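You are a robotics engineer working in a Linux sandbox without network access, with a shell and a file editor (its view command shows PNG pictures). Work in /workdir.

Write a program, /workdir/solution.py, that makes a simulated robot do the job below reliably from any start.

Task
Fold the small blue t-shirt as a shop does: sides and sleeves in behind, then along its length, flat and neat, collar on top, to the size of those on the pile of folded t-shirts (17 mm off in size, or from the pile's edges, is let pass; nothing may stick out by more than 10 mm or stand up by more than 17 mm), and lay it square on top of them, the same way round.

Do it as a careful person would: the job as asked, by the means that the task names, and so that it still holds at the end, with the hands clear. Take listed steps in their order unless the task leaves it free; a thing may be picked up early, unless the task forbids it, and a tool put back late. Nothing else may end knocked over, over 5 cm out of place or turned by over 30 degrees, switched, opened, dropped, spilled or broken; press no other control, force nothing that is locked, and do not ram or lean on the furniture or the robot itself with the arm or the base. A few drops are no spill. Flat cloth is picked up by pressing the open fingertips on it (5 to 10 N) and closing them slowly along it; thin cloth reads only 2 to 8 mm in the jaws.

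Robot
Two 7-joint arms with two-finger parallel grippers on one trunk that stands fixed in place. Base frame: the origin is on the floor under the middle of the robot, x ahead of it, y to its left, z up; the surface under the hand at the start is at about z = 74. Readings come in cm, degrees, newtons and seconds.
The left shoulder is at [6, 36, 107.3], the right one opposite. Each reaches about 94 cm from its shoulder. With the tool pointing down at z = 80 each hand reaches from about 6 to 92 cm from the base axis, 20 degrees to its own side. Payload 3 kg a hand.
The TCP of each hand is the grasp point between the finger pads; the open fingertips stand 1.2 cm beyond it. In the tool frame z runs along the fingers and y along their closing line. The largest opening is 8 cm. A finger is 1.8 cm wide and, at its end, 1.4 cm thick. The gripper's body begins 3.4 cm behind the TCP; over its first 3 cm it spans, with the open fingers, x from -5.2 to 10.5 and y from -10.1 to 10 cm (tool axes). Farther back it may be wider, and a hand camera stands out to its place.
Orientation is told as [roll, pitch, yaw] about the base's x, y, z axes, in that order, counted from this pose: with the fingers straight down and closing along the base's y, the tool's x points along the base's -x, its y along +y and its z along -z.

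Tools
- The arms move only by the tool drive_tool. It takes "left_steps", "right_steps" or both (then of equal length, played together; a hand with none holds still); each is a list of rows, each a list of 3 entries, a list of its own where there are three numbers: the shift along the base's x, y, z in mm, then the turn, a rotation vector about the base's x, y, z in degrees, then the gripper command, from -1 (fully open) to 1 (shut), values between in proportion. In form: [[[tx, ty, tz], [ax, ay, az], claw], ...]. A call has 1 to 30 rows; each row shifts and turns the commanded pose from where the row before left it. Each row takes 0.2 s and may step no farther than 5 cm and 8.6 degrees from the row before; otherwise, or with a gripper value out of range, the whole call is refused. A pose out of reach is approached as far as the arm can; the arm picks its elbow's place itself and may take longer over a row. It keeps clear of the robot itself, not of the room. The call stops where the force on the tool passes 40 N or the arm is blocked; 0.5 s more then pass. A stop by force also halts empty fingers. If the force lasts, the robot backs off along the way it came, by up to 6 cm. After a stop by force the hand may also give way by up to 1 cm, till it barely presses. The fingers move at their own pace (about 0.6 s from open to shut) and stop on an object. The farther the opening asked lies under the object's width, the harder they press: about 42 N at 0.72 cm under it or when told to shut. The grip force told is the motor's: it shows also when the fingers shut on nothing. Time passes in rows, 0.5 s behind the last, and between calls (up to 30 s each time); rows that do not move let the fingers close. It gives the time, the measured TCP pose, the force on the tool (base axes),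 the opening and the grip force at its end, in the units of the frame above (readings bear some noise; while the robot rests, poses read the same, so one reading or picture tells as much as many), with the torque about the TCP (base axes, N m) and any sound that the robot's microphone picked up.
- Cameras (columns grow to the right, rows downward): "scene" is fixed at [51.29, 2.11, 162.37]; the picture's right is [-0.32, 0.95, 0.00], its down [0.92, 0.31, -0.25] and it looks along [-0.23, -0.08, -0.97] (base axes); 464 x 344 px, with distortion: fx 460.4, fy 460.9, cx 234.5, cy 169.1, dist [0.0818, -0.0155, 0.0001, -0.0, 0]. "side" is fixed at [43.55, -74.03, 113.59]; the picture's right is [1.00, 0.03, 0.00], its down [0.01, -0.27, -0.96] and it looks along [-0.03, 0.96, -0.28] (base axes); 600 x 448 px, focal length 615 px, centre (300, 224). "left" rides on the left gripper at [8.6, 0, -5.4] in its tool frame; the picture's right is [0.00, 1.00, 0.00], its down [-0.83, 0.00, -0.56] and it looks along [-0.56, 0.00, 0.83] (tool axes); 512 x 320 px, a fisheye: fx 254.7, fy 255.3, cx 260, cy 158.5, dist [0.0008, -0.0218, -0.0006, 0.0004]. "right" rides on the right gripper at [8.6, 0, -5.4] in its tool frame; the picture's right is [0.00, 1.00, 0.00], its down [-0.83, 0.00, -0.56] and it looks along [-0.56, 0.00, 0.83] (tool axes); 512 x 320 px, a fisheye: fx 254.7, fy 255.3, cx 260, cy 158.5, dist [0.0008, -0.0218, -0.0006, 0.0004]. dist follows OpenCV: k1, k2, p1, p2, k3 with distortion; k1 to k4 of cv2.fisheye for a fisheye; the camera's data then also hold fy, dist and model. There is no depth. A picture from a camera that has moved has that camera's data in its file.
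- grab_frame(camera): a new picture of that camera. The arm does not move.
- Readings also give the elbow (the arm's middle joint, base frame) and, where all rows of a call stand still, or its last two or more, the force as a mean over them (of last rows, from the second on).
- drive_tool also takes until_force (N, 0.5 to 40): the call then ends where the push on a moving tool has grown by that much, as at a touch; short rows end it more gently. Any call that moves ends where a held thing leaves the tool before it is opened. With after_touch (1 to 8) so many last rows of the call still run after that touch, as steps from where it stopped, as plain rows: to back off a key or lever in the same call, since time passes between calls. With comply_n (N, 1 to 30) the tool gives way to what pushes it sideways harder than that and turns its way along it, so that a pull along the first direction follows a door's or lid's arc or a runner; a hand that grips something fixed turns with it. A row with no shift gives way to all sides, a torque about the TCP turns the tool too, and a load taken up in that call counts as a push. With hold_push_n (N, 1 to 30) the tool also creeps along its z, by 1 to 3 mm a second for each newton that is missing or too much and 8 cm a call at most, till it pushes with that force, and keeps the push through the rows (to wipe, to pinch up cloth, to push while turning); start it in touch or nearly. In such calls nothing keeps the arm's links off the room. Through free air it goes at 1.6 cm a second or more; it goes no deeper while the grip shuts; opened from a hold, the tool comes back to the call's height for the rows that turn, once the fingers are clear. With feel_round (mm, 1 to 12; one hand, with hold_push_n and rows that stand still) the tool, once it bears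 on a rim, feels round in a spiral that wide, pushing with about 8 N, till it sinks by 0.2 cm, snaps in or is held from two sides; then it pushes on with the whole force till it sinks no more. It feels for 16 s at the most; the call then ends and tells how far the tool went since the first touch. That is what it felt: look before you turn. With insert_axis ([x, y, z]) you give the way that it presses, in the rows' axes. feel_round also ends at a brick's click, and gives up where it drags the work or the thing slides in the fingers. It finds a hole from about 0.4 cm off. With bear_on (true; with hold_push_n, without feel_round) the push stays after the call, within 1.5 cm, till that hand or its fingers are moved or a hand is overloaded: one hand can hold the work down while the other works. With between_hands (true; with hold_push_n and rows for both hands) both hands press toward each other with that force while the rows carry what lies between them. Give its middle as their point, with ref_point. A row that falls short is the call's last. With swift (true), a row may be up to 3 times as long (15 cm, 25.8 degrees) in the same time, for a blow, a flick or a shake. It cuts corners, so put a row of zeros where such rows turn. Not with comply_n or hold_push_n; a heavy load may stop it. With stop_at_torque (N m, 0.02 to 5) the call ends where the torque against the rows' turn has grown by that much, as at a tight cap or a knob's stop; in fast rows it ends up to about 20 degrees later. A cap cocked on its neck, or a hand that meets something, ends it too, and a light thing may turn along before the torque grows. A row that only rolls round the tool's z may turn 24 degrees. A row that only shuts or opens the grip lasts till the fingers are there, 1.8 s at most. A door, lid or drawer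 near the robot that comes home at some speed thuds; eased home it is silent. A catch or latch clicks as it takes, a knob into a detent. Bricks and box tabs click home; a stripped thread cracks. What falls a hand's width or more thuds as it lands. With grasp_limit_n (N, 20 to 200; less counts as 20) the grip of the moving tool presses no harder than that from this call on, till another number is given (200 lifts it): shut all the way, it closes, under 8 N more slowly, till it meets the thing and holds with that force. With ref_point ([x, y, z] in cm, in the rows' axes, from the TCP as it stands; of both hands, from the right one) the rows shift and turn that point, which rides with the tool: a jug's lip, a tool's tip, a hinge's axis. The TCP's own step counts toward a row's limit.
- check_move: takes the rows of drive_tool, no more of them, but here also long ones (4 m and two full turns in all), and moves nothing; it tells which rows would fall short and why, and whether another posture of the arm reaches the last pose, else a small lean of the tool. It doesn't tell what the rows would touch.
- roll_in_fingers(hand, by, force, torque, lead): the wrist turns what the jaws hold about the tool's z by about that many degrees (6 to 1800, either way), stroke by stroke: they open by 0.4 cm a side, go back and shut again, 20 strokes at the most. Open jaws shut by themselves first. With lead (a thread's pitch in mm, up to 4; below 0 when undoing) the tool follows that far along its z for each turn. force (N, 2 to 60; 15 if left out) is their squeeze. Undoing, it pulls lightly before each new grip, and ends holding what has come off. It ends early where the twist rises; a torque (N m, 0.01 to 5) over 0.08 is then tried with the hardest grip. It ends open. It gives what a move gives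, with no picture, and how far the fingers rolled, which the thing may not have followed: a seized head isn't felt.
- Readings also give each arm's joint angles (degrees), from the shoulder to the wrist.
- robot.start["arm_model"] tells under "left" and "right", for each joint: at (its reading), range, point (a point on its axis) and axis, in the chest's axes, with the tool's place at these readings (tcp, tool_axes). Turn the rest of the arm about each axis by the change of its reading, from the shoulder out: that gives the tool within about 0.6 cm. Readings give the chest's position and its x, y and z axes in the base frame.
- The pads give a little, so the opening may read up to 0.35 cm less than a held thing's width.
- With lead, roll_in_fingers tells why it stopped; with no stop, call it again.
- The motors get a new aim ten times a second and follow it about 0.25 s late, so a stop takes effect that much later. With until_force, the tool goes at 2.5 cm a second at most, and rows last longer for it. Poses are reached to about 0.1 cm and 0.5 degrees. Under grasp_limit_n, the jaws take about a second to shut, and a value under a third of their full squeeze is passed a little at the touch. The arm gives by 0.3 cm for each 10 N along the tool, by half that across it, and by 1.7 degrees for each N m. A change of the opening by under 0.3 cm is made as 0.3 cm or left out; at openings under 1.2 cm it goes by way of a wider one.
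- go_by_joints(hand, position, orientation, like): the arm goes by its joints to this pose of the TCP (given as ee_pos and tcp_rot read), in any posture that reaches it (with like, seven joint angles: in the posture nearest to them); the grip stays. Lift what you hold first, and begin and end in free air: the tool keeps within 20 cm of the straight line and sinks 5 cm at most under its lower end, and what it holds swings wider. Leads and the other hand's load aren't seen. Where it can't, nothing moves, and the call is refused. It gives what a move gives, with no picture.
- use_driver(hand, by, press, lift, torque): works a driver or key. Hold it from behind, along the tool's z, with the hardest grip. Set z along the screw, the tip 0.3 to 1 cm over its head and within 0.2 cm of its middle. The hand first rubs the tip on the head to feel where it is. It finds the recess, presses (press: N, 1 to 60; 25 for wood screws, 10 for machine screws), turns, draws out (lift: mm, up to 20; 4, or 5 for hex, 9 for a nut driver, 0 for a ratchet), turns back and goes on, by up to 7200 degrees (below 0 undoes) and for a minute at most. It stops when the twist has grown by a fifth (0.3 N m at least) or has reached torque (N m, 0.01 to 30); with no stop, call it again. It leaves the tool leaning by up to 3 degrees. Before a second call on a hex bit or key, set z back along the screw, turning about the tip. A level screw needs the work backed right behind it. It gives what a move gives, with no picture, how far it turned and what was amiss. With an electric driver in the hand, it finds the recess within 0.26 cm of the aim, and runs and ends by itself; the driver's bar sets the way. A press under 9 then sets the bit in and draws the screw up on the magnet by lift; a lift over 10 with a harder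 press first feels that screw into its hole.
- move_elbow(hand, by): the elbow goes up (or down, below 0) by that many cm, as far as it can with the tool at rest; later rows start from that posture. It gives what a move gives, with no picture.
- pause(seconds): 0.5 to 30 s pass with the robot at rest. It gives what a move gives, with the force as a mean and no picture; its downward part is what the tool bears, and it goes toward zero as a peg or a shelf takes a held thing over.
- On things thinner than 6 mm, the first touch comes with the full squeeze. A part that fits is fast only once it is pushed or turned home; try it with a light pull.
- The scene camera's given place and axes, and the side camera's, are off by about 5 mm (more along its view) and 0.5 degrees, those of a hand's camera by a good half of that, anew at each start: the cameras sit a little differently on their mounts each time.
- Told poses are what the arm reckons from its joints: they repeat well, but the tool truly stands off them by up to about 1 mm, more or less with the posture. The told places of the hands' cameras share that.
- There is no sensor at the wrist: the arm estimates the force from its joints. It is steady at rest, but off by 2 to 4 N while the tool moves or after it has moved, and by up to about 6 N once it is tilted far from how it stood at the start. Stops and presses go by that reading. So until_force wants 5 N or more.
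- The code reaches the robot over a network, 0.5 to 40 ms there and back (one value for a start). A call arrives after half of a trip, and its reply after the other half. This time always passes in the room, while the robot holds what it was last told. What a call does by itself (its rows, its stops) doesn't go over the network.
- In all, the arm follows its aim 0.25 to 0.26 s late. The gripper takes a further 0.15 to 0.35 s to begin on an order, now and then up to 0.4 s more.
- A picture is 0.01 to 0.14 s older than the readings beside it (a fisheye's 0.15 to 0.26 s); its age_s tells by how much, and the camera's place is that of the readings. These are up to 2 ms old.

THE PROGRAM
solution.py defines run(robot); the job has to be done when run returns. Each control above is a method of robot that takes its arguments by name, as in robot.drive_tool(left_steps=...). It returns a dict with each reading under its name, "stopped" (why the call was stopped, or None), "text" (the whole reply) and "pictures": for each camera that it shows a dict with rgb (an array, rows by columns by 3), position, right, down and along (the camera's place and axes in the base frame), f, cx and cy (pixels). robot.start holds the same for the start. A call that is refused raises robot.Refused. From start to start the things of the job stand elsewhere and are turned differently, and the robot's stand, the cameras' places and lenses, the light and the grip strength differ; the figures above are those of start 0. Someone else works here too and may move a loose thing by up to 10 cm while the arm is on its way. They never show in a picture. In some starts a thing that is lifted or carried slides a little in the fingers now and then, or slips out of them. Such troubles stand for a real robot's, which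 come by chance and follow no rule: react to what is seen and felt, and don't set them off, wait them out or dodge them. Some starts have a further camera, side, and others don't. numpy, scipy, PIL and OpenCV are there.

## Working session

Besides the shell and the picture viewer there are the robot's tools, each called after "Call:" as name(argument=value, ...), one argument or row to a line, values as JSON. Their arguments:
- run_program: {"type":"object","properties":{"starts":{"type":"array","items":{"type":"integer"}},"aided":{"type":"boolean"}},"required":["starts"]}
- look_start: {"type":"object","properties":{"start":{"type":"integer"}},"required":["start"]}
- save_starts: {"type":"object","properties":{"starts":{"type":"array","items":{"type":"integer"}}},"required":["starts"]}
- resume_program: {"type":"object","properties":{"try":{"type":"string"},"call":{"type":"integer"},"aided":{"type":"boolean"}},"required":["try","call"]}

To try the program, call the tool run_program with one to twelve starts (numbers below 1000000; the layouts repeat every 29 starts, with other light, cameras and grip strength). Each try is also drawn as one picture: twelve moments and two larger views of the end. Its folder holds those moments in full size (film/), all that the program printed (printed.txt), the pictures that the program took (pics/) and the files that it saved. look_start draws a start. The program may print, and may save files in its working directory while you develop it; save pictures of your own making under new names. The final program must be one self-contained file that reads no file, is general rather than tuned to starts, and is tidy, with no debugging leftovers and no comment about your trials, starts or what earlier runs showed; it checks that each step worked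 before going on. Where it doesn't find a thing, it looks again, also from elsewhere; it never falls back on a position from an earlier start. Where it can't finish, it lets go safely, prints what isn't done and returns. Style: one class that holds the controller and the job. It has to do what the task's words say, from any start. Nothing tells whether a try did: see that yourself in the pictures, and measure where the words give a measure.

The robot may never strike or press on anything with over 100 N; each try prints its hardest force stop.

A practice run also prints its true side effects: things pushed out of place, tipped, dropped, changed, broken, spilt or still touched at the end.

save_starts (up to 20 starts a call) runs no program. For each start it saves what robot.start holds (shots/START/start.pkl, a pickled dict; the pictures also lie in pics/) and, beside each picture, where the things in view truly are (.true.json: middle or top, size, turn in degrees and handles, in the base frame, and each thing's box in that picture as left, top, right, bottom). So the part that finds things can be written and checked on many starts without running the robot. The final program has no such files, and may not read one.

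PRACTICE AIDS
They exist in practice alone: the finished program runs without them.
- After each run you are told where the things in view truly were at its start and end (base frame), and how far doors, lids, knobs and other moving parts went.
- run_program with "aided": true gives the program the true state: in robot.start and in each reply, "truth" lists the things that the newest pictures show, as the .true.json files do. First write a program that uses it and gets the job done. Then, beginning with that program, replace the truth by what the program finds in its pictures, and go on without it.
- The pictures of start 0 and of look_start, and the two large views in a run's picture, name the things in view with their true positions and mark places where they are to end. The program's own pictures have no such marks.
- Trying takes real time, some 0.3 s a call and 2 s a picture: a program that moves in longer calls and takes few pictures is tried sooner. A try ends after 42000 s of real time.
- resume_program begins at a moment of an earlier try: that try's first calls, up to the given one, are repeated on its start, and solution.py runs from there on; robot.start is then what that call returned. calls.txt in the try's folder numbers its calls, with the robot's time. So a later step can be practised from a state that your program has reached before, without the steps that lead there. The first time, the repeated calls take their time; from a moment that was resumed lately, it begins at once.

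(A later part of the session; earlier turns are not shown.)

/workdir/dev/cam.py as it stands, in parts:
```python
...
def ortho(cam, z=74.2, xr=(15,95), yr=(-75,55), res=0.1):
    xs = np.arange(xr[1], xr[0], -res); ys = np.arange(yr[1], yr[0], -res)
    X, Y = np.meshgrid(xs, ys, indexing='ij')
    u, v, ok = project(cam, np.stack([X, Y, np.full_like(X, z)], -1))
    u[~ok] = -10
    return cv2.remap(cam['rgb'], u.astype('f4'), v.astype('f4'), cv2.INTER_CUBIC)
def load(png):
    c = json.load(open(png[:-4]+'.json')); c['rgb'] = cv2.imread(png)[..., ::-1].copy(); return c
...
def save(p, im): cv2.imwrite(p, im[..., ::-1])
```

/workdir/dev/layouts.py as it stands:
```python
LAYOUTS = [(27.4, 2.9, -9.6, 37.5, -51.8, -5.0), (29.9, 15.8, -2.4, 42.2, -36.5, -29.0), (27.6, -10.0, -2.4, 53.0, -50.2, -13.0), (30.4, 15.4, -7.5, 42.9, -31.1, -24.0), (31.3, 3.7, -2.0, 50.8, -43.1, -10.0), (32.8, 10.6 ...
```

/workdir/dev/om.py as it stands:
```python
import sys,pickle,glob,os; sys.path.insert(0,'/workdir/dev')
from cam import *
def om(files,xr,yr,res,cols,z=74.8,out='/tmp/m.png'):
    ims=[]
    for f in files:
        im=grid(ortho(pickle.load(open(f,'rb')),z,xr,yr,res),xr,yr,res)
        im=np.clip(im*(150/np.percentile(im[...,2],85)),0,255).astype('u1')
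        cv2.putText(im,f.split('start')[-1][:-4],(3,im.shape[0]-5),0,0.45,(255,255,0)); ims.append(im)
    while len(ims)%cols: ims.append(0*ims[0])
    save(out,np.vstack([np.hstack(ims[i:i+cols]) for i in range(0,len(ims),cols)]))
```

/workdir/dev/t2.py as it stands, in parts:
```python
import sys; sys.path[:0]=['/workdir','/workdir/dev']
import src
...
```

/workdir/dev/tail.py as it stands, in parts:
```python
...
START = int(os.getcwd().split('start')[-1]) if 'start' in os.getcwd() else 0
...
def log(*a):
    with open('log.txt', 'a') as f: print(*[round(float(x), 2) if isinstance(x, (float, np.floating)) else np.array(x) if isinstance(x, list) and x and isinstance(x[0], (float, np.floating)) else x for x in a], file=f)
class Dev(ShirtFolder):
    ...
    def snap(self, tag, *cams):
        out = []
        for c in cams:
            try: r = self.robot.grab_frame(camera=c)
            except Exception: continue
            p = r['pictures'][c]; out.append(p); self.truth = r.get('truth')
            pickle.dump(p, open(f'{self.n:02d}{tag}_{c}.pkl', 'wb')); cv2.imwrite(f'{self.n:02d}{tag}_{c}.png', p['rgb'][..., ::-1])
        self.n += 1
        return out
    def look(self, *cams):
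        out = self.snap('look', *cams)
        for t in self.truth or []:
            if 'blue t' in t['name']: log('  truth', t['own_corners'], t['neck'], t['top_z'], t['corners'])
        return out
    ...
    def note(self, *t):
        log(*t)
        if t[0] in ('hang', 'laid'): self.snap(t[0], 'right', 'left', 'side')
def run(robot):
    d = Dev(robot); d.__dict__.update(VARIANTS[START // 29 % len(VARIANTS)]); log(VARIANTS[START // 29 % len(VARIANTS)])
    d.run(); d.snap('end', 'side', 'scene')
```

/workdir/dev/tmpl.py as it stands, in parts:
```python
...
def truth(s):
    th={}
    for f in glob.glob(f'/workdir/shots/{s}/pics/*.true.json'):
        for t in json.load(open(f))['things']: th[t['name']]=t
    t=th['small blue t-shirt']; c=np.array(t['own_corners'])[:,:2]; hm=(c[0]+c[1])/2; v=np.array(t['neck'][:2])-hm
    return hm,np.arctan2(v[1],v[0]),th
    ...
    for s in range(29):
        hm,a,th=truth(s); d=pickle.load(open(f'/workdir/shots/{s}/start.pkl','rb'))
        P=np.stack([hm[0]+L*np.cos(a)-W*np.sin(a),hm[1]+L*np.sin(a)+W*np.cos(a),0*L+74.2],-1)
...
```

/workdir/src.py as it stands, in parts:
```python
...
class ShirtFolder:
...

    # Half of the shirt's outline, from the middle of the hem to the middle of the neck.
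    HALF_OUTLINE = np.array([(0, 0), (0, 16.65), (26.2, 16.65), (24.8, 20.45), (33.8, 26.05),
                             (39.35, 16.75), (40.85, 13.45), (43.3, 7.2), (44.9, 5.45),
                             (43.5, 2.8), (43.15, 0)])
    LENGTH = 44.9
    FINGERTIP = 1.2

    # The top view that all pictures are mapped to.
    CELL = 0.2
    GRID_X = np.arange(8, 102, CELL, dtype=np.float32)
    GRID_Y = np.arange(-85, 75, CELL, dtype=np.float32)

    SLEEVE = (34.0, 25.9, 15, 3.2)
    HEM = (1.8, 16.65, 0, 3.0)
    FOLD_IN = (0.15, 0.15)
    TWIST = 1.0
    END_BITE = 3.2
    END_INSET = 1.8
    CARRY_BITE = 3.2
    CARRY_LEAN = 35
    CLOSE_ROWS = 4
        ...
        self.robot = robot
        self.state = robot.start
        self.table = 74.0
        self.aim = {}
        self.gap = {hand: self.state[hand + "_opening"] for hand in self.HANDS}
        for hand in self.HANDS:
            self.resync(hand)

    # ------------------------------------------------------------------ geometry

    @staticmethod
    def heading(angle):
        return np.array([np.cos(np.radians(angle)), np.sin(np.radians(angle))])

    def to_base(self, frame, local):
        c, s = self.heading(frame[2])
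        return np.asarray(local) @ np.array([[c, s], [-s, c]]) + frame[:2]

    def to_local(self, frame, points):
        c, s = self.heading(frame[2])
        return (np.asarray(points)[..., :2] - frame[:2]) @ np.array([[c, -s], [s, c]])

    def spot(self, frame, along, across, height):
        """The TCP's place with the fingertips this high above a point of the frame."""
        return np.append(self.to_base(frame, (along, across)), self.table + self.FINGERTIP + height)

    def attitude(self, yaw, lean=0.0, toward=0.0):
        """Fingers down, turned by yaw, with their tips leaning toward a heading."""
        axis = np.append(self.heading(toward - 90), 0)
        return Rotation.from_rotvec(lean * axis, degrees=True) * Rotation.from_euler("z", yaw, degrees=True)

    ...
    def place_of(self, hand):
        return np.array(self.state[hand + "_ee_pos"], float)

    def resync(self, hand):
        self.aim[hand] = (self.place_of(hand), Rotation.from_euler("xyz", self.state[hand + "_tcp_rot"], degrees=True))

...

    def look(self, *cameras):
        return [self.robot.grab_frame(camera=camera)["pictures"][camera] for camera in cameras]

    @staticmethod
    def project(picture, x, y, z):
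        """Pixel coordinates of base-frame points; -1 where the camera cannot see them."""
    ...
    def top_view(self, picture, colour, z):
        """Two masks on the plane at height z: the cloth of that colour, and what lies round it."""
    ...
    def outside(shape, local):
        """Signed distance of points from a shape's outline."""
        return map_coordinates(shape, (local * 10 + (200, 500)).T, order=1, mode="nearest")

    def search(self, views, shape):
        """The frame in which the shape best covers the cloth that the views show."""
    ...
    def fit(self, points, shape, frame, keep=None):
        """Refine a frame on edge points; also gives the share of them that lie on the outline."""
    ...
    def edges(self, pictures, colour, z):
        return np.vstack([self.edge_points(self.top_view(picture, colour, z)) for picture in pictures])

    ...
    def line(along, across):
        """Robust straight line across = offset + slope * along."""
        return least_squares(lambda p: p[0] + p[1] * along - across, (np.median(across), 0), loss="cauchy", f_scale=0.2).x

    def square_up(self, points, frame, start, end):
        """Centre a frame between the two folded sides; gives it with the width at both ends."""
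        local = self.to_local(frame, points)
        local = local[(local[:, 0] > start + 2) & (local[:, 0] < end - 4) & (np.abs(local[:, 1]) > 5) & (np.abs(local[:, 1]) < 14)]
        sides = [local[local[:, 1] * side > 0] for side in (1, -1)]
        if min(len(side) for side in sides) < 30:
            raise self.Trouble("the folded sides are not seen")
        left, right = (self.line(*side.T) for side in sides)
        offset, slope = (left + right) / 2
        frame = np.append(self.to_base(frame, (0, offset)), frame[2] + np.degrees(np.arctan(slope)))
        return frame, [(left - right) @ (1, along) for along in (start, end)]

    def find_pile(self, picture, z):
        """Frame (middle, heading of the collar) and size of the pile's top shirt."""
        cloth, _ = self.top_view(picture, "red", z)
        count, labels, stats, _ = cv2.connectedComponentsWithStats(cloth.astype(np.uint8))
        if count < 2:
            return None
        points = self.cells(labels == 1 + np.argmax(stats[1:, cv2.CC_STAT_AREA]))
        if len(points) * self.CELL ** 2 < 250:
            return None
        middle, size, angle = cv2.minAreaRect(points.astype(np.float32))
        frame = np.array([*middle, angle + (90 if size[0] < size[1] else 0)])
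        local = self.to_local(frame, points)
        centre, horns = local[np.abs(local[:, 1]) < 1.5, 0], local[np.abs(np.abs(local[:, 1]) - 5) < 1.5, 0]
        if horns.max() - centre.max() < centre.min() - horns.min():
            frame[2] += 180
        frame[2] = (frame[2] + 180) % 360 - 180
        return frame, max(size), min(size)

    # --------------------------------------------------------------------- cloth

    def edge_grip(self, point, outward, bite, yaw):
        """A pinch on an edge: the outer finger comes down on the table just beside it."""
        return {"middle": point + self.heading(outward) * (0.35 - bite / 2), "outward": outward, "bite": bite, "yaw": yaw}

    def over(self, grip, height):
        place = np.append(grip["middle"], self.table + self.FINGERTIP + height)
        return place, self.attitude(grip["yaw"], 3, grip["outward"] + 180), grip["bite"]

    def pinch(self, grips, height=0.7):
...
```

View /tmp/m.png

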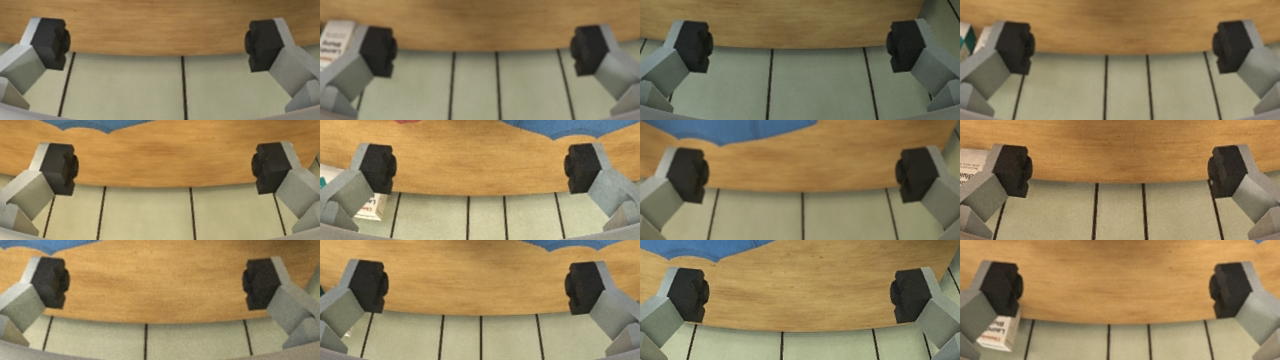

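```bash
cd /workdir; cp src.py dev/src_v1.py; python3 - <<'E'
s=open('src.py').read()
head=s[:s.index("    SLEEVE = (34.0")]
geo=s[s.index("    # ------------------------------------------------------------------ geometry"):s.index("    def square_up")]
const='''    SHOULDER = {"left": np.array([6.0, 36.0]), "right": np.array([6.0, -36.0])}
    REACH = 76.0
    WALL = 92.5

    SLEEVE = (34.0, 25.9, 10, 3.3)
    HEM = (1.8, 16.65, 0, 3.0)
    FOLD_IN = (1.15, 1.15)
    PRESS = -0.15
    END_BITE = 4.6
    END_ACROSS = 7.5
    END_ROUND = 0.88
    END_LAY = 2.0
    PULL = 65
    PULL_BITE = 4.2
    PULL_HEIGHT = 3.3
    CLOSE_ROWS = 4

    class Trouble(Exception):
        """A step did not work."""

    def __init__(self, robot):
        self.robot = robot
        self.state = robot.start
        self.table = 74.0
        self.aim = {}
        self.gap = {hand: self.state[hand + "_opening"] for hand in self.HANDS}
        self.camera_shift = {hand: self.camera_offset(hand) for hand in self.HANDS}
        for hand in self.HANDS:
            self.resync(hand)

'''
geo=geo.replace('''    def look(self, *cameras):
        return [self.robot.grab_frame(camera=camera)["pictures"][camera] for camera in cameras]
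''','''    def camera_offset(self, hand):
        """How far a hand's camera sits to the right of its told place, from the open fingers' mirror line."""
        picture = self.state["pictures"][hand]
        grey = cv2.GaussianBlur(picture["rgb"].min(axis=2).astype(np.float32), (0, 0), 1.0)
        slope = cv2.Sobel(np.log(grey + 20), cv2.CV_32F, 1, 0)[235:280]
        told = float(self.project(picture, *self.place_of(hand))[0])
        arms, doubled = np.arange(85, 135), round(2 * told) + np.arange(-40, 41)
        scores = [-(slope[:, k // 2 - arms] * slope[:, k - k // 2 + arms]).sum() for k in doubled]
        return 0.048 * (told - doubled[np.argmax(scores)] / 2)

    def corrected(self, camera, picture):
        shift = self.camera_shift.get(camera, 0.0)
        return {**picture, "position": np.array(picture["position"]) + shift * np.array(picture["right"])}

    def look(self, *cameras):
        return [self.corrected(camera, self.robot.grab_frame(camera=camera)["pictures"][camera]) for camera in cameras]
''')
rest='''    def square_up(self, points, frame, start, end):
        """Centre a frame between the two folded sides; gives it with the width at both ends."""
        local = self.to_local(frame, points)
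        local = local[(local[:, 0] > start + 2) & (local[:, 0] < end - 4) & (np.abs(local[:, 1]) > 5) & (np.abs(local[:, 1]) < 14)]
        sides = [local[local[:, 1] * side > 0] for side in (1, -1)]
        if min(len(side) for side in sides) < 30:
            raise self.Trouble("the folded sides are not seen")
        left, right = (self.line(*side.T) for side in sides)
        offset, slope = (left + right) / 2
        frame = np.append(self.to_base(frame, (0, offset)), frame[2] + np.degrees(np.arctan(slope)))
        return frame, [(left - right) @ (1, along) for along in (start, end)]

    def contour(self, picture, colour, z):
        """The outer border of the largest patch of that colour."""
        cloth = cv2.morphologyEx(self.top_view(picture, colour, z)[0].astype(np.uint8), cv2.MORPH_CLOSE, np.ones((7, 7)))
        borders = cv2.findContours(cloth, cv2.RETR_EXTERNAL, cv2.CHAIN_APPROX_NONE)[0]
        border = max(borders, key=cv2.contourArea, default=None)
        if border is None or cv2.contourArea(border) * self.CELL ** 2 < 250:
            return None
        return np.column_stack([self.GRID_X[border[:, 0, 1]], self.GRID_Y[border[:, 0, 0]]]).astype(float)

    def box(self, points, heading):
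        """Frame (middle, heading of the collar), length and width of a folded shirt."""
        middle, _, angle = cv2.minAreaRect(points.astype(np.float32))
        frame = np.array([*middle, angle + 90 * round((heading - angle) / 90)])
        frame, widths = self.square_up(points, frame, -10.5, 11.5)
        along, across = self.to_local(frame, points).T
        fold = np.median(along[(np.abs(across) < 6) & (along < 0)])
        collar = np.mean([along[(across * side > 0) & (along > 0)].max() for side in (1, -1)])
        frame[:2] = self.to_base(frame, ((fold + collar) / 2, 0))
        return frame, collar - fold + self.CELL, np.mean(widths) + self.CELL

    def collar_heading(self, points):
        """The heading of a folded shirt's end with the neck opening."""
        middle, size, angle = cv2.minAreaRect(points.astype(np.float32))
        frame = np.array([*middle, angle + (90 if size[0] < size[1] else 0)])
        along, across = self.to_local(frame, points).T
        centre, horns = along[np.abs(across) < 1.5], along[np.abs(np.abs(across) - 5) < 1.5]
        turned = horns.max() - centre.max() < centre.min() - horns.min()
        return (frame[2] + 180 * turned + 180) % 360 - 180

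    def look_down(self, frame, floor):
        """A picture of a folded shirt from above, by the right hand."""
        here = self.aim["right"][0]
        self.move(right=[(np.append(here[:2], max(here[2], self.table + floor + 9)), None, None),
                         (self.spot(frame, -3, 0, floor + 25), self.attitude(frame[2], 12, frame[2] + 180), None)])
        return self.look("right")[0]

    # --------------------------------------------------------------------- cloth

    def slide(self, frame, goals, sites, height):
        """Press open fingertips on the cloth at each hand's site and slide it through the goal frames."""
        def pose(where, hand, above):
            along, across, yaw = sites[hand]
            return self.spot(where, along, across, above), self.attitude(where[2] + yaw), 8.0

        self.move(**{hand: [pose(frame, hand, height + 8)] for hand in sites})
        path = []
        for begin, end in zip([frame] + goals, goals):
            count = int(max(np.linalg.norm((end - begin)[:2]) / 3, abs(end[2] - begin[2]) / 8)) + 1
            path += [begin + (end - begin) * share for share in np.linspace(0, 1, count + 1)[1:]]
        self.move(**{hand: [pose(frame, hand, height + 1.5)] + [pose(where, hand, height) for where in [frame] * 2 + path + goals[-1:]]
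                     + [pose(goals[-1], hand, height + 4), pose(goals[-1], hand, height + 8)] for hand in sites})

    def edge_grip(self, point, outward, bite, yaw, lean=3):
        """A pinch on an edge: the outer finger comes down on the table just beside it."""
        return {"middle": point + self.heading(outward) * (0.35 - bite / 2), "outward": outward, "bite": bite, "yaw": yaw, "lean": lean}

    def over(self, grip, height):
        place = np.append(grip["middle"], self.table + self.FINGERTIP + height)
        return place, self.attitude(grip["yaw"], grip["lean"], grip["outward"] + 180), grip["bite"]

    def pinch(self, grips, height):
        """Press the open fingertips down and sweep the edge in against the inner finger."""
        self.move(**{hand: [self.over(grip, height + 2.2), self.over(grip, height + 0.7), self.over(grip, height)]
                     for hand, grip in grips.items()})
        paths = {}
        for hand, grip in grips.items():
            inward = -np.append(self.heading(grip["outward"]), 0) * grip["bite"] / 2
            paths[hand] = [(self.aim[hand][0] + inward * share, None, grip["bite"] * (1 - share))
                           for share in np.linspace(0, 1, self.CLOSE_ROWS + 1)[1:]] + [(None, None, 0)]
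        self.move(**paths)

    def turn_over(self, frame, grips, axis, creases, heights, yaws, roundness=0.88):
        """Swing the held edge over the crease, in half an ellipse, and lay it down."""
        paths = {}
        for hand in grips:
            start = self.to_local(frame, self.aim[hand][0])
            radius = start[axis] - creases[hand]
            paths[hand] = []
            for share in np.linspace(0, 1, 15)[1:]:
                local = start.copy()
                local[axis] = creases[hand] + radius * np.cos(np.pi * share)
                height = roundness * abs(radius) * np.sin(np.pi * share) + 0.3 + (heights[hand] - 0.3) * share
                yaw = grips[hand]["yaw"] + (yaws[hand] - grips[hand]["yaw"]) * share
                paths[hand].append((self.spot(frame, *local, height), self.attitude(yaw), None))
        self.move(**paths)

    def let_go(self, onward):
        """Open with the rear finger at rest, tip the held edge over with it, and rise."""
        paths = {}
        for hand, angle in onward.items():
            place, ahead, up = self.aim[hand][0], np.append(self.heading(angle), 0), np.array([0, 0, 1.0])
            paths[hand] = [(place + 0.5 * ahead, None, 1.5), (place + 1.3 * ahead, None, 3.0),
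                           (place + 2.2 * ahead, None, None), (place + 3.2 * ahead, None, None),
                           (place + 4.2 * ahead + 0.3 * up, None, None), (place + 5 * ahead + 3 * up, None, None),
                           (place + 4 * ahead + 7 * up, None, None)]
        self.move(**paths)

    # ----------------------------------------------------------------------- job

    def stand_back(self, frame):
        self.move(**{hand: [(self.spot(frame, along, 17 * self.SIDE[hand], 30), self.attitude(frame[2], 14, frame[2] + 180), 4.0)]
                     for hand, along in (("left", 20), ("right", 20))})
        return self.look(*self.HANDS)

    def clearance(self, frame, outline):
        """The least distance of the shirt's outline from the pile."""
        local = np.abs(self.to_local(self.pile, self.to_base(frame, outline))) - (self.length / 2, self.width / 2)
        return np.linalg.norm(np.maximum(local, 0), axis=1).min()

    def make_room(self, frame, far, near, folded):
        """Slide the shirt, if need be, to where the far hand can fold its side and the pile is not in the way."""
        side = self.SIDE[far]
        corners = self.HALF_OUTLINE[1:7] * (1, -1)
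        outline = np.vstack([np.linspace(a, b, 8) for a, b in zip(corners, corners[1:])])
        if folded:
            outline[:, 1] = np.maximum(outline[:, 1], -self.width / 2)
        now = self.clearance(frame, outline)
        moves = [np.array([x, y, turn]) for x in range(-12, 13, 2) for y in range(-20, 21, 2) for turn in range(-15, 16, 5)]
        for move in sorted(moves, key=lambda m: np.linalg.norm(m * (1.2, 1, 0.5))):
            goal = np.append(self.to_base(frame, (22, 0)) + move[:2] - 22 * self.heading(frame[2] + move[2]), frame[2] + move[2])
            if (np.linalg.norm(self.to_base(goal, (34, -6 * side)) - self.SHOULDER[far]) < self.REACH
                    and self.to_base(goal, [(0, 16), (0, -16)])[:, 0].min() > min(21, self.to_base(frame, [(0, 16), (0, -16)])[:, 0].min() - 0.1)
                    and self.clearance(goal, outline) > 3 and self.clearance((frame + goal) / 2, outline) > min(now, 3) - 0.3):
                break
        else:
            raise self.Trouble("there is no room to fold the shirt")
        if not move.any():
            return frame
        lead = side if folded or abs(move[1]) < 1 else int(np.sign(move[1]))
        outer = "left" if lead > 0 else "right"
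        inner = "right" if lead > 0 else "left"
        self.note("make room", move, goal, now)
        self.slide(frame, [goal], {outer: (32.5, 17.5 * lead, 0), inner: (5, 9.5 * lead, 0)}, 0.1)
        return goal

    def side_grips(self, frames, far, near):
        side = self.SIDE[far]
        grips = {}
        for hand, (along, across, skew, bite) in ((far, self.SLEEVE), (near, self.HEM)):
            frame = frames[hand]
            grips[hand] = self.edge_grip(self.to_base(frame, (along, side * across)), frame[2] + side * (90 - skew),
                                         bite, frame[2] - side * skew)
        return grips

    def nudge(self, points, shape, frame, site):
        """Shift a frame so that it fits best round one site."""
        points = points[np.linalg.norm(points - site, axis=1) < 8]
        points = points[np.abs(self.outside(shape, self.to_local(frame, points))) < 1.5]
        if len(points) < 40:
            return frame
        shift = least_squares(lambda d: np.append(self.outside(shape, self.to_local(frame, points - d)), d), (0.01, 0.01),
                              loss="cauchy", f_scale=0.3, diff_step=0.1).x
        return frame + np.append(shift, 0)

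    def fold_side(self, frame, far, near, crease):
        side = self.SIDE[far]
        shape = self.shape()
        grips = self.side_grips(dict.fromkeys(self.HANDS, frame), far, near)
        self.move(**{hand: [self.over(grip, 10)] for hand, grip in grips.items()})
        seen = {hand: self.edges([picture], "blue", self.table + 0.2) for hand, picture in zip(self.HANDS, self.look(*self.HANDS))}
        frame, match = self.fit(np.vstack(list(seen.values())), shape, frame, lambda local: local[:, 1] * side > -5)
        frames = {hand: self.nudge(seen[hand], shape, frame, grips[hand]["middle"]) for hand in self.HANDS}
        self.note("close look", frame, match, frames[far] - frame, frames[near] - frame)
        grips = self.side_grips(frames, far, near)
        self.pinch(grips, self.PRESS)
        skew = self.SLEEVE[2]
        self.turn_over(frame, grips, 1, {far: side * (crease + self.FOLD_IN[0]), near: side * (crease + self.FOLD_IN[1])},
                       {far: 1.4 if side < 0 else 1.8, near: 1.1}, {far: frame[2] + side * skew, near: frame[2]})
        self.let_go({far: frame[2] - side * (90 - skew), near: frame[2] - side * 90})
        return frame

    def find_strip(self, frame, pictures):
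        points = self.edges(pictures, "blue", self.table + 0.5)
        frame, match = self.fit(points, self.shape(-self.width / 2, self.width / 2), frame)
        frame, widths = self.square_up(points, frame, 0, self.LENGTH)
        self.note("strip", frame, match, widths)
        return frame, widths

    def fold_length(self, frame):
        goal = np.array([32.0, max(2.0, self.pile[1] + 36), 0.0])
        if np.any(np.abs(frame - goal) > (3, 5, 8)):
            self.slide(frame, [goal], {"left": (33, 0, 0), "right": (9, 0, 0)}, 0.7)
            frame = goal
        self.move(**{hand: [(self.spot(frame, 30, 13 * side, 20), self.attitude(frame[2] - 90 * side), self.END_BITE)]
                     for hand, side in self.SIDE.items()})
        frame, widths = self.find_strip(frame, self.look(*self.HANDS))
        edge = np.interp(self.END_ACROSS - 0.9, *self.HALF_OUTLINE[8:4:-1, ::-1].T)
        grips = {hand: self.edge_grip(self.to_base(frame, (edge, side * self.END_ACROSS)), frame[2], self.END_BITE, frame[2] - 90 * side)
                 for hand, side in self.SIDE.items()}
        self.move(**{hand: [self.over(grip, 6)] for hand, grip in grips.items()})
        self.pinch(grips, 0.1)
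        crease = self.LENGTH - self.length - 0.3
        self.turn_over(frame, grips, 0, dict.fromkeys(grips, crease), dict.fromkeys(grips, self.END_LAY),
                       {hand: grip["yaw"] for hand, grip in grips.items()}, self.END_ROUND)
        self.let_go(dict.fromkeys(grips, frame[2] + 180))
        return np.append(self.to_base(frame, (self.LENGTH - 1.5 * self.length - 2, 0)), frame[2] + 180)

    def find_packet(self, frame, floor, turn=0):
        points = self.contour(self.look_down(frame + (0, 0, turn), floor), "blue", self.table + floor + 1.0)
        if points is None:
            raise self.Trouble("the folded shirt is not seen")
        frame, length, width = self.box(points, frame[2])
        self.note("packet", frame, length, width)
        return frame, length, width

    def find_pile(self, frame):
        points = self.contour(self.look_down(frame, self.rise), "red", self.table + self.rise - 1.0)
        if points is None:
            raise self.Trouble("the pile is not seen")
        self.pile, length, width = self.box(points, self.collar_heading(points))
        self.note("pile", self.pile, length, width)

    def lay_on_pile(self, frame):
        self.move(left=[(self.spot(frame, 0, -14, 25), None, None), (np.array([45, 32, 102.0]), self.attitude(0), None)],
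                  right=[(self.spot(frame, 0, 14, 20), None, None), (self.spot(frame, 3, 5, 25), self.attitude(frame[2] - 180, 12, frame[2]), None)])
        frame, length, width = self.find_packet(frame, 0, -180)
        self.find_pile(self.pile)
        distance = (self.width + 4.5) / np.sin(np.radians(self.PULL)) if self.PULL > 45 else 33
        stage = distance * self.heading(self.PULL)
        goals = [np.append(self.to_base(self.pile, (stage[0], across)), self.pile[2]) for across in (max(29, stage[1] + 3), stage[1])]
        self.slide(frame, goals, {"right": (0, 0, 0)}, 1.25)
        frame, length, width = self.find_packet(goals[-1], 0)
        if self.PULL > 45:
            inside = width / 2 - self.PULL_BITE + 0.35
            grip = self.edge_grip(self.to_base(frame, (-inside / np.tan(np.radians(self.PULL)), -width / 2)), frame[2] - 90, self.PULL_BITE, frame[2])
        else:
            grip = self.edge_grip(self.to_base(frame, (0.4 - length / 2, 0.4 - width / 2)), frame[2] + 220, self.PULL_BITE, frame[2] - 50)
        self.move(right=[self.over(grip, 7)])
        self.pinch({"right": grip}, 0.7)
        begin = self.aim["right"][0][:2]
        end = self.to_base(self.pile, self.to_local(frame, begin) - 0.3 * self.heading(self.PULL))
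        top = self.rise + self.PULL_HEIGHT
        path = [(np.append(begin + (end - begin) * share, self.table + self.FINGERTIP + height), self.attitude(grip["yaw"]), None)
                for share, height in ((0, 2.5), (0.02, 4.5), (0.05, top - 0.5), (0.1, top), (0.2, top), (0.3, top), (0.4, top), (0.5, top),
                                      (0.6, top), (0.7, top), (0.8, top - 0.3), (0.9, top - 1), (1, self.rise + 1.3))]
        self.move(right=path[:6])
        self.note("hang")
        self.move(right=path[6:])
        self.let_go({"right": grip["outward"]})
        self.find_packet(self.pile, self.rise)

    def note(self, *things):
        pass

    def run(self):
        self.length, self.width, self.rise = 22.7, 18.7, 4.2
        views = [self.top_view(self.corrected(camera, picture), "blue", self.table + 0.2) for camera, picture in self.state["pictures"].items()]
        shape = self.shape()
        frame = self.search(views, shape)
        self.move(left=[(self.spot(frame, 12, 12, 32), self.attitude(frame[2], 14, frame[2] + 180), 4.0)],
                  right=[(np.array([47, -42, 110.0]), self.attitude(0, 14, 180), 4.0)])
        pictures = self.look(*self.HANDS)
        frame, match = self.fit(self.edges(pictures, "blue", self.table + 0.2), shape, frame)
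        points = self.contour(pictures[1], "red", self.table + self.rise - 1)
        self.pile, length, width = self.box(points, self.collar_heading(points))
        self.note("survey", frame, match, self.pile, length, width, self.camera_shift)
        frame = self.make_room(frame, "right", "left", False)
        frame = self.fold_side(frame, "right", "left", self.width / 2)
        points = self.edges(self.stand_back(frame), "blue", self.table + 0.3)
        frame, match = self.fit(points, shape, frame, lambda local: local[:, 1] > -5)
        local = self.to_local(frame, points)
        local = local[(local[:, 1] < -5) & (local[:, 0] > 2) & (local[:, 0] < 40)]
        self.note("first side", frame, match, 100 * self.line(*local.T))
        frame = self.make_room(frame, "left", "right", True)
        frame = self.fold_side(frame, "left", "right", self.width / 2)
        frame, widths = self.find_strip(frame, self.stand_back(frame))
        self.lay_on_pile(self.fold_length(frame))


def run(robot):
    ShirtFolder(robot).run()
'''
open('src.py','w').write(head+const+geo+rest)
t=open('dev/tail.py').read()
t=t.replace("out.append(p); self.truth","out.append(self.corrected(c, p)); self.truth").replace("pickle.dump(p,","pickle.dump(out[-1],")
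t=t.replace("d.__dict__.update(VARIANTS[START // 29 % len(VARIANTS)]); log(VARIANTS[START // 29 % len(VARIANTS)])","d.__dict__.update(VARIANTS.get(START, {})); log(VARIANTS.get(START, {}))")
t=t.replace("self.snap(t[0], 'right', 'left', 'side')","self.snap(t[0], 'right', 'side')")
t=t.replace("            if 'blue t' in t['name']: log(","            if 'red t' in t['name']: log('  red', t['centre'], t['yaw'] + 90)\n            if 'blue t' in t['name']: log(")
open('dev/tail.py','w').write(t)
E
cat > dev/var.py <<'E'
VARIANTS={56:dict(PULL=65),53:dict(PULL=40,END_ROUND=0.75),42:dict(PULL=90,END_LAY=1.5),36:dict(PULL=75,END_ROUND=0.95,PULL_HEIGHT=4.5),35:dict(PULL=52,END_BITE=4.0),31:dict(PULL=65,PULL_BITE=3.4,END_LAY=2.5)}
E
cat > dev/mock.py <<'E'
# offline dry run: perfect arms, pictures replayed from the start state (catches exceptions in the early steps, prints plans)
import sys; sys.path[:0]=['/workdir','/workdir/dev']
import src, time
from tmpl import *
exec(open('/workdir/dev/layouts.py').read())
np.set_printoptions(precision=2,suppress=True)
class R: pass
for s in range(29):
    r=R(); r.start=pickle.load(open(f'/workdir/shots/{s}/start.pkl','rb')); f=src.ShirtFolder(r)
    f.length,f.width,f.rise=22.7,18.7,4.2; f.pile=np.array(LAYOUTS[s][3:]); fr=np.array(LAYOUTS[s][:3])
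    f.slide=lambda *a:None; f.note=lambda *a:print(s,*a)
    try:
        fr=f.make_room(fr,'right','left',False); f.make_room(fr,'left','right',True)
    except Exception as e: print(s,repr(e))
    p=f.contour(r.start['pictures']['right'],'red',77.2)
    if p is not None and s%4==0:
        b=f.box(p,f.collar_heading(p)); print('   pile',s,b[0]-f.pile,np.array(b[1:]),f.camera_shift)
E
python3 dev/mock.py
```

```text
1 make room [-4 -4  0] [25.9 11.8 -2.4] 21.671207682024672
2 make room [0 2 0] [27.6 -8.  -2.4] 18.504905619093886
3 make room [-2 -2 -5] [ 28.73  15.29 -12.5 ] 12.668120299609596
   pile 4 [-0.84 -0.28  0.45] [21.35 17.62] {'left': np.float64(0.09790576171875), 'right': np.float64(0.17175)}
5 make room [-4 -4  0] [28.8  6.6  2.6] 8.640766132734912
6 make room [-2  2 -5] [ 28.95  16.34 -19.3 ] 0.1946632568700597
7 make room [ -8 -10   0] [29.5  2.6 11.7] 20.282049945601376
8 make room [0 2 0] [34.4  0.7 -1.6] 1.7843568862402683
   pile 8 [-0.32 -0.25  1.22] [21.67 17.55] {'left': np.float64(-0.1806767578125), 'right': np.float64(0.0133154296875)}
10 make room [ 0 -2  0] [29.1  6.6  1.8] 20.026852327902887
11 make room [ 0 -2  0] [ 29.8  15.6 -16. ] 14.345223837563415
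12 make room [ 0 -2  0] [25.9  5.9 12.1] 15.767823091450689
   pile 12 [-0.41 -1.    1.08] [21.61 18.09] {'left': np.float64(-0.382997314453125), 'right': np.float64(0.28051611328125)}
13 make room [-2 -4  0] [25.3 16.3 -7.9] 12.376438364258439
14 make room [0 2 0] [32.7 -3.  -1.4] 14.53575553447587
   pile 16 [-0.03 -0.01  1.7 ] [21.28 17.43] {'left': np.float64(0.437478515625), 'right': np.float64(0.0631171875)}
18 make room [-2 -4  0] [32.   4.3  0.3] 14.160893350336066
19 make room [-4 -2 -5] [33.42  5.62 -6.  ] 6.220187865270024
26 make room [ 0 -2  0] [35.4 -0.7 -0.8] 9.632264157324935
26 make room [0 2 0] [35.4  1.3 -0.8] 23.859253404979516
27 make room [-8 -6 -5] [27.98 10.12 -1.9 ] 15.010332909817988
```

```bash
cd /workdir; python3 - <<'E'
s=open('src.py').read()
a=s.index("        now = self.clearance(frame, outline)"); b=s.index("        lead = side if folded")
s=s[:a]+'''        now = self.clearance(frame, outline)

        def stretch(where, hands):
            return max(np.linalg.norm(self.to_base(where, (34, -7 * self.SIDE[hand])) - self.SHOULDER[hand]) for hand in hands)

        def nearest(where):
            return self.to_base(where, [(0, 16), (0, -16)])[:, 0].min()

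        if stretch(frame, [far]) < self.REACH and now > 2.5:
            return frame
        moves = [np.array([x, y, turn]) for x in range(-12, 13, 2) for y in range(-20, 21, 2) for turn in range(-15, 16, 5)]
        for move in sorted(moves, key=lambda m: np.linalg.norm(m * (1.2, 1, 0.5))):
            goal = np.append(self.to_base(frame, (22, 0)) + move[:2] - 22 * self.heading(frame[2] + move[2]), frame[2] + move[2])
            if (stretch(goal, [far] if folded else self.HANDS) < self.REACH - 1.5 and nearest(goal) > min(21, nearest(frame) - 0.1)
                    and self.clearance(goal, outline) > 3.5 and self.clearance((frame + goal) / 2, outline) > min(now, 3) - 0.3):
                break
        else:
            raise self.Trouble("there is no room to fold the shirt")
'''+s[b:]
s=s.replace("REACH = 76.0","REACH = 78.3")
open('src.py','w').write(s)
E
python3 dev/mock.py | grep -v pile; rm -f /tmp/m.png; python3 - <<'E'
import sys; sys.path[:0]=['/workdir','/workdir/dev']
from om import *
ims=[]
for f in ['007_start149/00look_right','007_start207/00look_right','007_start236/00look_right']:
    p=pickle.load(open(f'runs/{f}.pkl','rb')); xr,yr,res=(35,67),(-57,-29),0.05
    im=ortho(p,77.2,xr,yr,res); a=np.radians(-10); u=np.array([np.cos(a),np.sin(a)]); v=np.array([-u[1],u[0]])
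    c=np.array([np.array([50.8,-43.1])+i*11.45*u+j*9.45*v for i,j in ((1,1),(1,-1),(-1,-1),(-1,1))])
    cv2.polylines(im,[np.int32(np.c_[(yr[1]-c[:,1])/res,(xr[1]-c[:,0])/res])],True,(255,255,255)); ims.append(im)
save('/tmp/m.png',np.hstack(ims))
E
```

```text
1 make room [-4 -4  0] [25.9 11.8 -2.4] 21.671207682024672
3 make room [-2 -2 -5] [ 28.73  15.29 -12.5 ] 12.668120299609596
5 make room [-4 -4  5] [28.97  4.69  7.6 ] 8.640766132734912
6 make room [-2  2 -5] [ 28.95  16.34 -19.3 ] 0.1946632568700597
7 make room [ -8 -10   0] [29.5  2.6 11.7] 20.282049945601376
8 make room [0 2 5] [34.43 -1.22  3.4 ] 1.7843568862402683
13 make room [-2 -4  0] [25.3 16.3 -7.9] 12.376438364258439
18 make room [-2 -4  0] [32.   4.3  0.3] 14.160893350336066
19 make room [-4 -2  0] [33.3  3.7 -1. ] 6.220187865270024
27 make room [-6 -8 -5] [29.98  8.12 -1.9 ] 15.010332909817988
```

View /tmp/m.png

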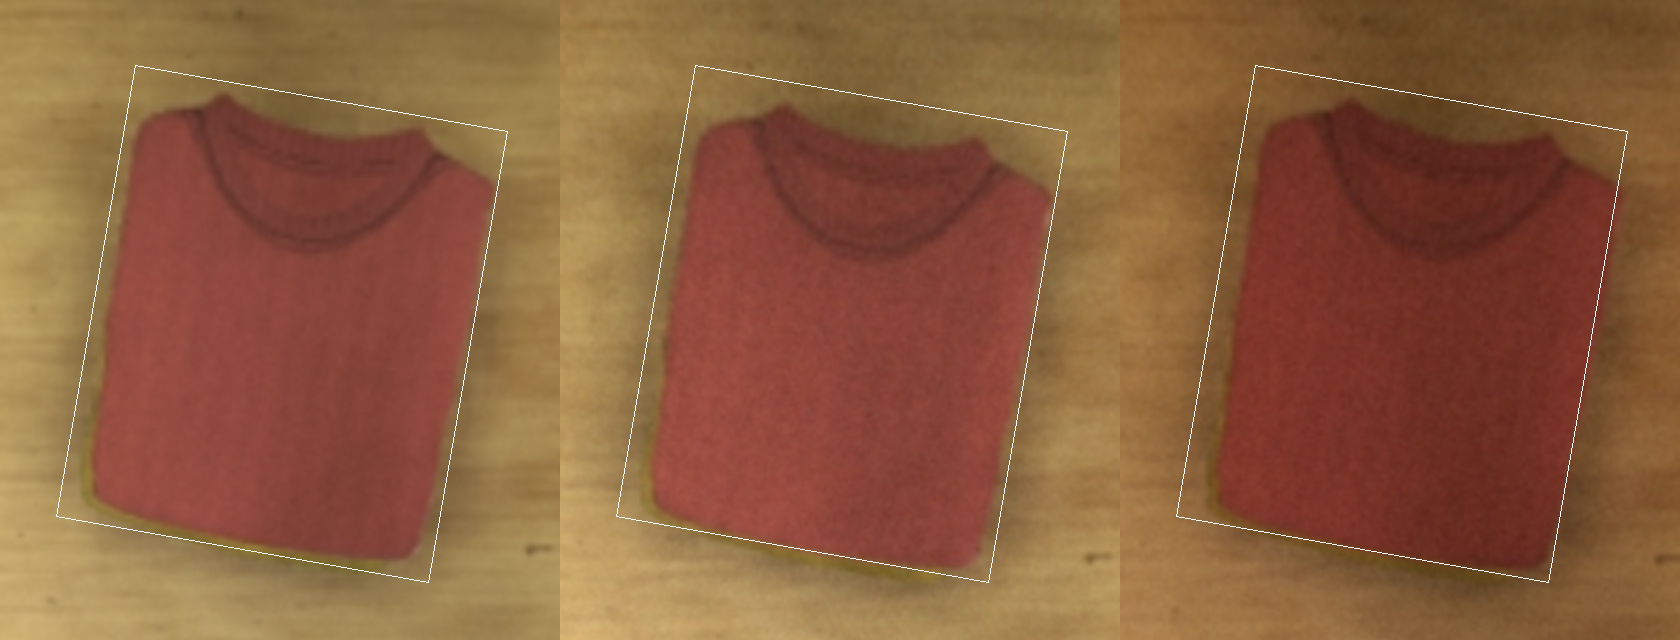

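```bash
cd /workdir; cat src.py dev/tail.py dev/var.py > solution.py; python3 -c "import ast;ast.parse(open('solution.py').read())"; python3 -m pyflakes solution.py 2>/dev/null
```

```text
(no output)
```

Call:
run_program(
  starts=[56,53,42,36,35,31],
  aided=true,
)

```text
start 56: the program crashed; ended at 13 s after 9 calls; force stops 1, the hardest at 40 N; side effects: child tee is still touched; picture: runs/011_start56/film.png
truly, at the start (base frame, cm): small blue t-shirt middle [59.1, 15.5, 74.2], its own corners (two of the hem, then the upper outer ends) [[36.9, -2.3, 74.2], [35.1, 30.9, 74.2], [69.2, 41.4, 74.3], [71.9, -9.0, 74.3]], the middle of its top edge [79.4, 16.6, 74.2], 100% lying open
truly, at the end (base frame, cm): small blue t-shirt middle [51.2, 9.5, 74.2], its own corners (two of the hem, then the upper outer ends) [[28.3, -6.3, 72.4], [28.8, 26.8, 73.5], [63.5, 34.4, 74.3], [61.8, -16.0, 74.1]], the middle of its top edge [71.5, 8.8, 74.2], 100% lying open; folded yellow t-shirt middle [61.3, -34.2, 75.0], turned -90.0 degrees; folded red t-shirt middle [61.4, -34.6, 77.1], turned -88.0 degrees
Traceback (most recent call last):
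  File "solution.py", line 572, in run
    d.run(); d.snap('end', 'side', 'scene')
    ~~~~~^^
  File "solution.py", line 521, in run
    frame = self.fold_side(frame, "right", "left", self.width / 2)
  File "solution.py", line 428, in fold_side
    self.pinch(grips, self.PRESS)
    ~~~~~~~~~~^^^^^^^^^^^^^^^^^^^
  File "solution.py", line 564, in pinch
    r = super().pinch(grips, *a, **k); self.snap('pinch', *grips); log('pinch', [(self.state[h+'_opening'], self.state[h+'_grasp_force']) for h in grips]); return r
  File "solution.py", line 320, in pinch
    self.move(**{hand: [self.over(grip, height + 2.2), self.over(grip, height + 0.7), self.over(grip, height)]
    ~~~~~~~~~^^^^^^^^^^^^^^^^^^^^^^^^^^^^^^^^^^^^^^^^^^^^^^^^^^^^^^^^^^^^^^^^^^^^^^^^^^^^^^^^^^^^^^^^^^^^^^^^^
  File "solution.py", line 126, in move
    raise self.Trouble(self.state["stopped"])
<run_path>.ShirtFolder.Trouble: stopped in row 4 (right hand): the force on the tool passed its limit at 40 N (the readings are from after the stop); the commanded pose is now the measured one

start 53: the program crashed; ended at 21 s after 23 calls; force stops 1, the hardest at 40 N; side effects: child tee is still touched; picture: runs/011_start53/film.png
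truly, at the start (base frame, cm): small blue t-shirt middle [43.3, 6.7, 74.2], its own corners (two of the hem, then the upper outer ends) [[20.2, -10.0, 74.2], [20.1, 23.3, 74.2], [54.7, 32.0, 74.3], [54.9, -18.5, 74.3]], the middle of its top edge [63.6, 6.8, 74.2], 100% lying open; folded red t-shirt middle [51.4, -38.6, 77.1], turned -56.0 degrees; folded yellow t-shirt middle [51.0, -38.7, 75.0], turned -59.0 degrees; box of laundry bluing middle [88.5, -46.0, 80.0], turned -85.0 degrees
truly, at the end (base frame, cm): small blue t-shirt middle [43.1, 9.3, 74.4], its own corners (two of the hem, then the upper outer ends) [[20.5, 2.1, 75.7], [20.0, 22.8, 74.2], [54.5, 31.6, 74.2], [53.7, 11.1, 75.3]], the middle of its top edge [63.4, 6.4, 74.2], 80% lying open
Traceback (most recent call last):
  File "solution.py", line 572, in run
    d.run(); d.snap('end', 'side', 'scene')
    ~~~~~^^
  File "solution.py", line 528, in run
    frame = self.fold_side(frame, "left", "right", self.width / 2)
  File "solution.py", line 428, in fold_side
    self.pinch(grips, self.PRESS)
    ~~~~~~~~~~^^^^^^^^^^^^^^^^^^^
  File "solution.py", line 564, in pinch
    r = super().pinch(grips, *a, **k); self.snap('pinch', *grips); log('pinch', [(self.state[h+'_opening'], self.state[h+'_grasp_force']) for h in grips]); return r
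  File "solution.py", line 320, in pinch
    self.move(**{hand: [self.over(grip, height + 2.2), self.over(grip, height + 0.7), self.over(grip, height)]
    ~~~~~~~~~^^^^^^^^^^^^^^^^^^^^^^^^^^^^^^^^^^^^^^^^^^^^^^^^^^^^^^^^^^^^^^^^^^^^^^^^^^^^^^^^^^^^^^^^^^^^^^^^^
  File "solution.py", line 126, in move
    raise self.Trouble(self.state["stopped"])
<run_path>.ShirtFolder.Trouble: stopped in row 4 (left hand): the force on the tool passed its limit at 40 N (the readings are from after the stop); the commanded pose is now the measured one

start 42: the program ran to its end; ended at 87 s after 77 calls; force stops 0; side effects: none; picture: runs/011_start42/film.png
truly, at the start (base frame, cm): small blue t-shirt middle [50.2, 17.1, 74.2], its own corners (two of the hem, then the upper outer ends) [[25.0, 3.8, 74.2], [29.6, 36.8, 74.2], [65.0, 40.5, 74.3], [58.1, -9.5, 74.3]], the middle of its top edge [70.3, 14.3, 74.2], 100% lying open; folded red t-shirt middle [38.6, -29.9, 77.1], turned -79.0 degrees; folded yellow t-shirt middle [38.5, -29.0, 75.0], turned -82.0 degrees
truly, at the end (base frame, cm): small blue t-shirt middle [37.3, -29.7, 79.0], its own corners (two of the hem, then the upper outer ends) [[44.3, -22.6, 78.6], [46.9, -31.9, 79.1], [41.2, -35.8, 79.2], [38.0, -22.9, 77.5]], the middle of its top edge [47.6, -27.4, 78.3], 28% lying open; folded red t-shirt middle [39.5, -34.1, 77.1], turned -76.0 degrees; folded yellow t-shirt middle [38.7, -29.7, 75.0], turned -81.0 degrees

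start 36: the program crashed; ended at 24 s after 22 calls; force stops 0; side effects: none; picture: runs/011_start36/film.png
truly, at the start (base frame, cm): small blue t-shirt middle [60.2, 17.3, 74.2], its own corners (two of the hem, then the upper outer ends) [[40.9, -3.7, 74.2], [34.1, 28.9, 74.2], [66.3, 44.4, 74.3], [76.6, -5.1, 74.3]], the middle of its top edge [80.1, 21.4, 74.2], 100% lying open; folded red t-shirt middle [59.4, -35.4, 77.1], turned -121.0 degrees; folded yellow t-shirt middle [59.2, -34.6, 75.0], turned -124.0 degrees
truly, at the end (base frame, cm): small blue t-shirt middle [51.5, 9.7, 74.4], its own corners (two of the hem, then the upper outer ends) [[31.1, -1.6, 75.7], [28.2, 18.1, 70.9], [58.1, 34.0, 74.2], [61.8, 13.8, 75.0]], the middle of its top edge [71.9, 11.1, 74.2], 80% lying open
Traceback (most recent call last):
  File "solution.py", line 572, in run
    d.run(); d.snap('end', 'side', 'scene')
    ~~~~~^^
  File "solution.py", line 528, in run
    frame = self.fold_side(frame, "left", "right", self.width / 2)
  File "solution.py", line 422, in fold_side
    self.move(**{hand: [self.over(grip, 10)] for hand, grip in grips.items()})
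    ~~~~~~~~~^^^^^^^^^^^^^^^^^^^^^^^^^^^^^^^^^^^^^^^^^^^^^^^^^^^^^^^^^^^^^^^^^
  File "solution.py", line 126, in move
    raise self.Trouble(self.state["stopped"])
<run_path>.ShirtFolder.Trouble: stopped in row 2 (left hand): the arm was blocked (arm near the other arm); the commanded pose is now the measured one

start 35: the program crashed; ended at 14 s after 6 calls; force stops 1, the hardest at 48 N; side effects: none; picture: runs/011_start35/film.png
truly, at the start (base frame, cm): small blue t-shirt middle [52.9, 6.8, 74.2], its own corners (two of the hem, then the upper outer ends) [[26.4, -3.6, 74.2], [34.5, 28.7, 74.2], [70.2, 28.5, 74.3], [57.8, -20.5, 74.3]], the middle of its top edge [72.6, 1.8, 74.2], 100% lying open; folded red t-shirt middle [53.9, -33.4, 77.1], turned -62.0 degrees; folded yellow t-shirt middle [53.6, -33.5, 75.0], turned -65.0 degrees
truly, at the end (base frame, cm): small blue t-shirt middle [51.0, 10.7, 74.2], its own corners (two of the hem, then the upper outer ends) [[24.4, 0.3, 74.2], [32.6, 32.6, 74.2], [68.1, 32.4, 74.2], [55.9, -16.6, 74.3]], the middle of its top edge [70.6, 5.8, 74.2], 100% lying open
Traceback (most recent call last):
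  File "solution.py", line 572, in run
    d.run(); d.snap('end', 'side', 'scene')
    ~~~~~^^
  File "solution.py", line 521, in run
    frame = self.fold_side(frame, "right", "left", self.width / 2)
  File "solution.py", line 422, in fold_side
    self.move(**{hand: [self.over(grip, 10)] for hand, grip in grips.items()})
    ~~~~~~~~~^^^^^^^^^^^^^^^^^^^^^^^^^^^^^^^^^^^^^^^^^^^^^^^^^^^^^^^^^^^^^^^^^
  File "solution.py", line 126, in move
    raise self.Trouble(self.state["stopped"])
<run_path>.ShirtFolder.Trouble: stopped in row 5 (right hand): the force on the tool passed its limit at 48 N (the readings are from after the stop) (hand on the other arm); the commanded pose is now the measured one

start 31: the program crashed; ended at 18 s after 20 calls; force stops 1, the hardest at 52 N; side effects: none; picture: runs/011_start31/film.png
truly, at the start (base frame, cm): small blue t-shirt middle [50.8, -10.9, 74.2], its own corners (two of the hem, then the upper outer ends) [[27.0, -26.6, 74.2], [28.3, 6.6, 74.2], [63.3, 13.8, 74.3], [61.3, -36.6, 74.3]], the middle of its top edge [71.1, -11.8, 74.2], 100% lying open; folded red t-shirt middle [53.0, -50.2, 77.1], turned -103.0 degrees; folded yellow t-shirt middle [52.8, -50.1, 75.0], turned -105.0 degrees
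truly, at the end (base frame, cm): small blue t-shirt middle [50.8, -8.5, 74.4], its own corners (two of the hem, then the upper outer ends) [[27.7, -14.5, 75.8], [28.2, 6.1, 74.2], [63.2, 13.3, 74.2], [61.9, -6.6, 75.0]], the middle of its top edge [70.9, -12.3, 74.2], 81% lying open; folded red t-shirt middle [53.0, -50.2, 77.1], turned -103.0 degrees; folded yellow t-shirt middle [52.8, -50.1, 75.0], turned -105.0 degrees
Traceback (most recent call last):
  File "solution.py", line 572, in run
    d.run(); d.snap('end', 'side', 'scene')
    ~~~~~^^
  File "solution.py", line 528, in run
    frame = self.fold_side(frame, "left", "right", self.width / 2)
  File "solution.py", line 422, in fold_side
    self.move(**{hand: [self.over(grip, 10)] for hand, grip in grips.items()})
    ~~~~~~~~~^^^^^^^^^^^^^^^^^^^^^^^^^^^^^^^^^^^^^^^^^^^^^^^^^^^^^^^^^^^^^^^^^
  File "solution.py", line 126, in move
    raise self.Trouble(self.state["stopped"])
<run_path>.ShirtFolder.Trouble: stopped in row 3 (right hand): the force on the tool passed its limit at 52 N (the readings are from after the stop) (hand on the other arm); the commanded pose is now the measured one
```

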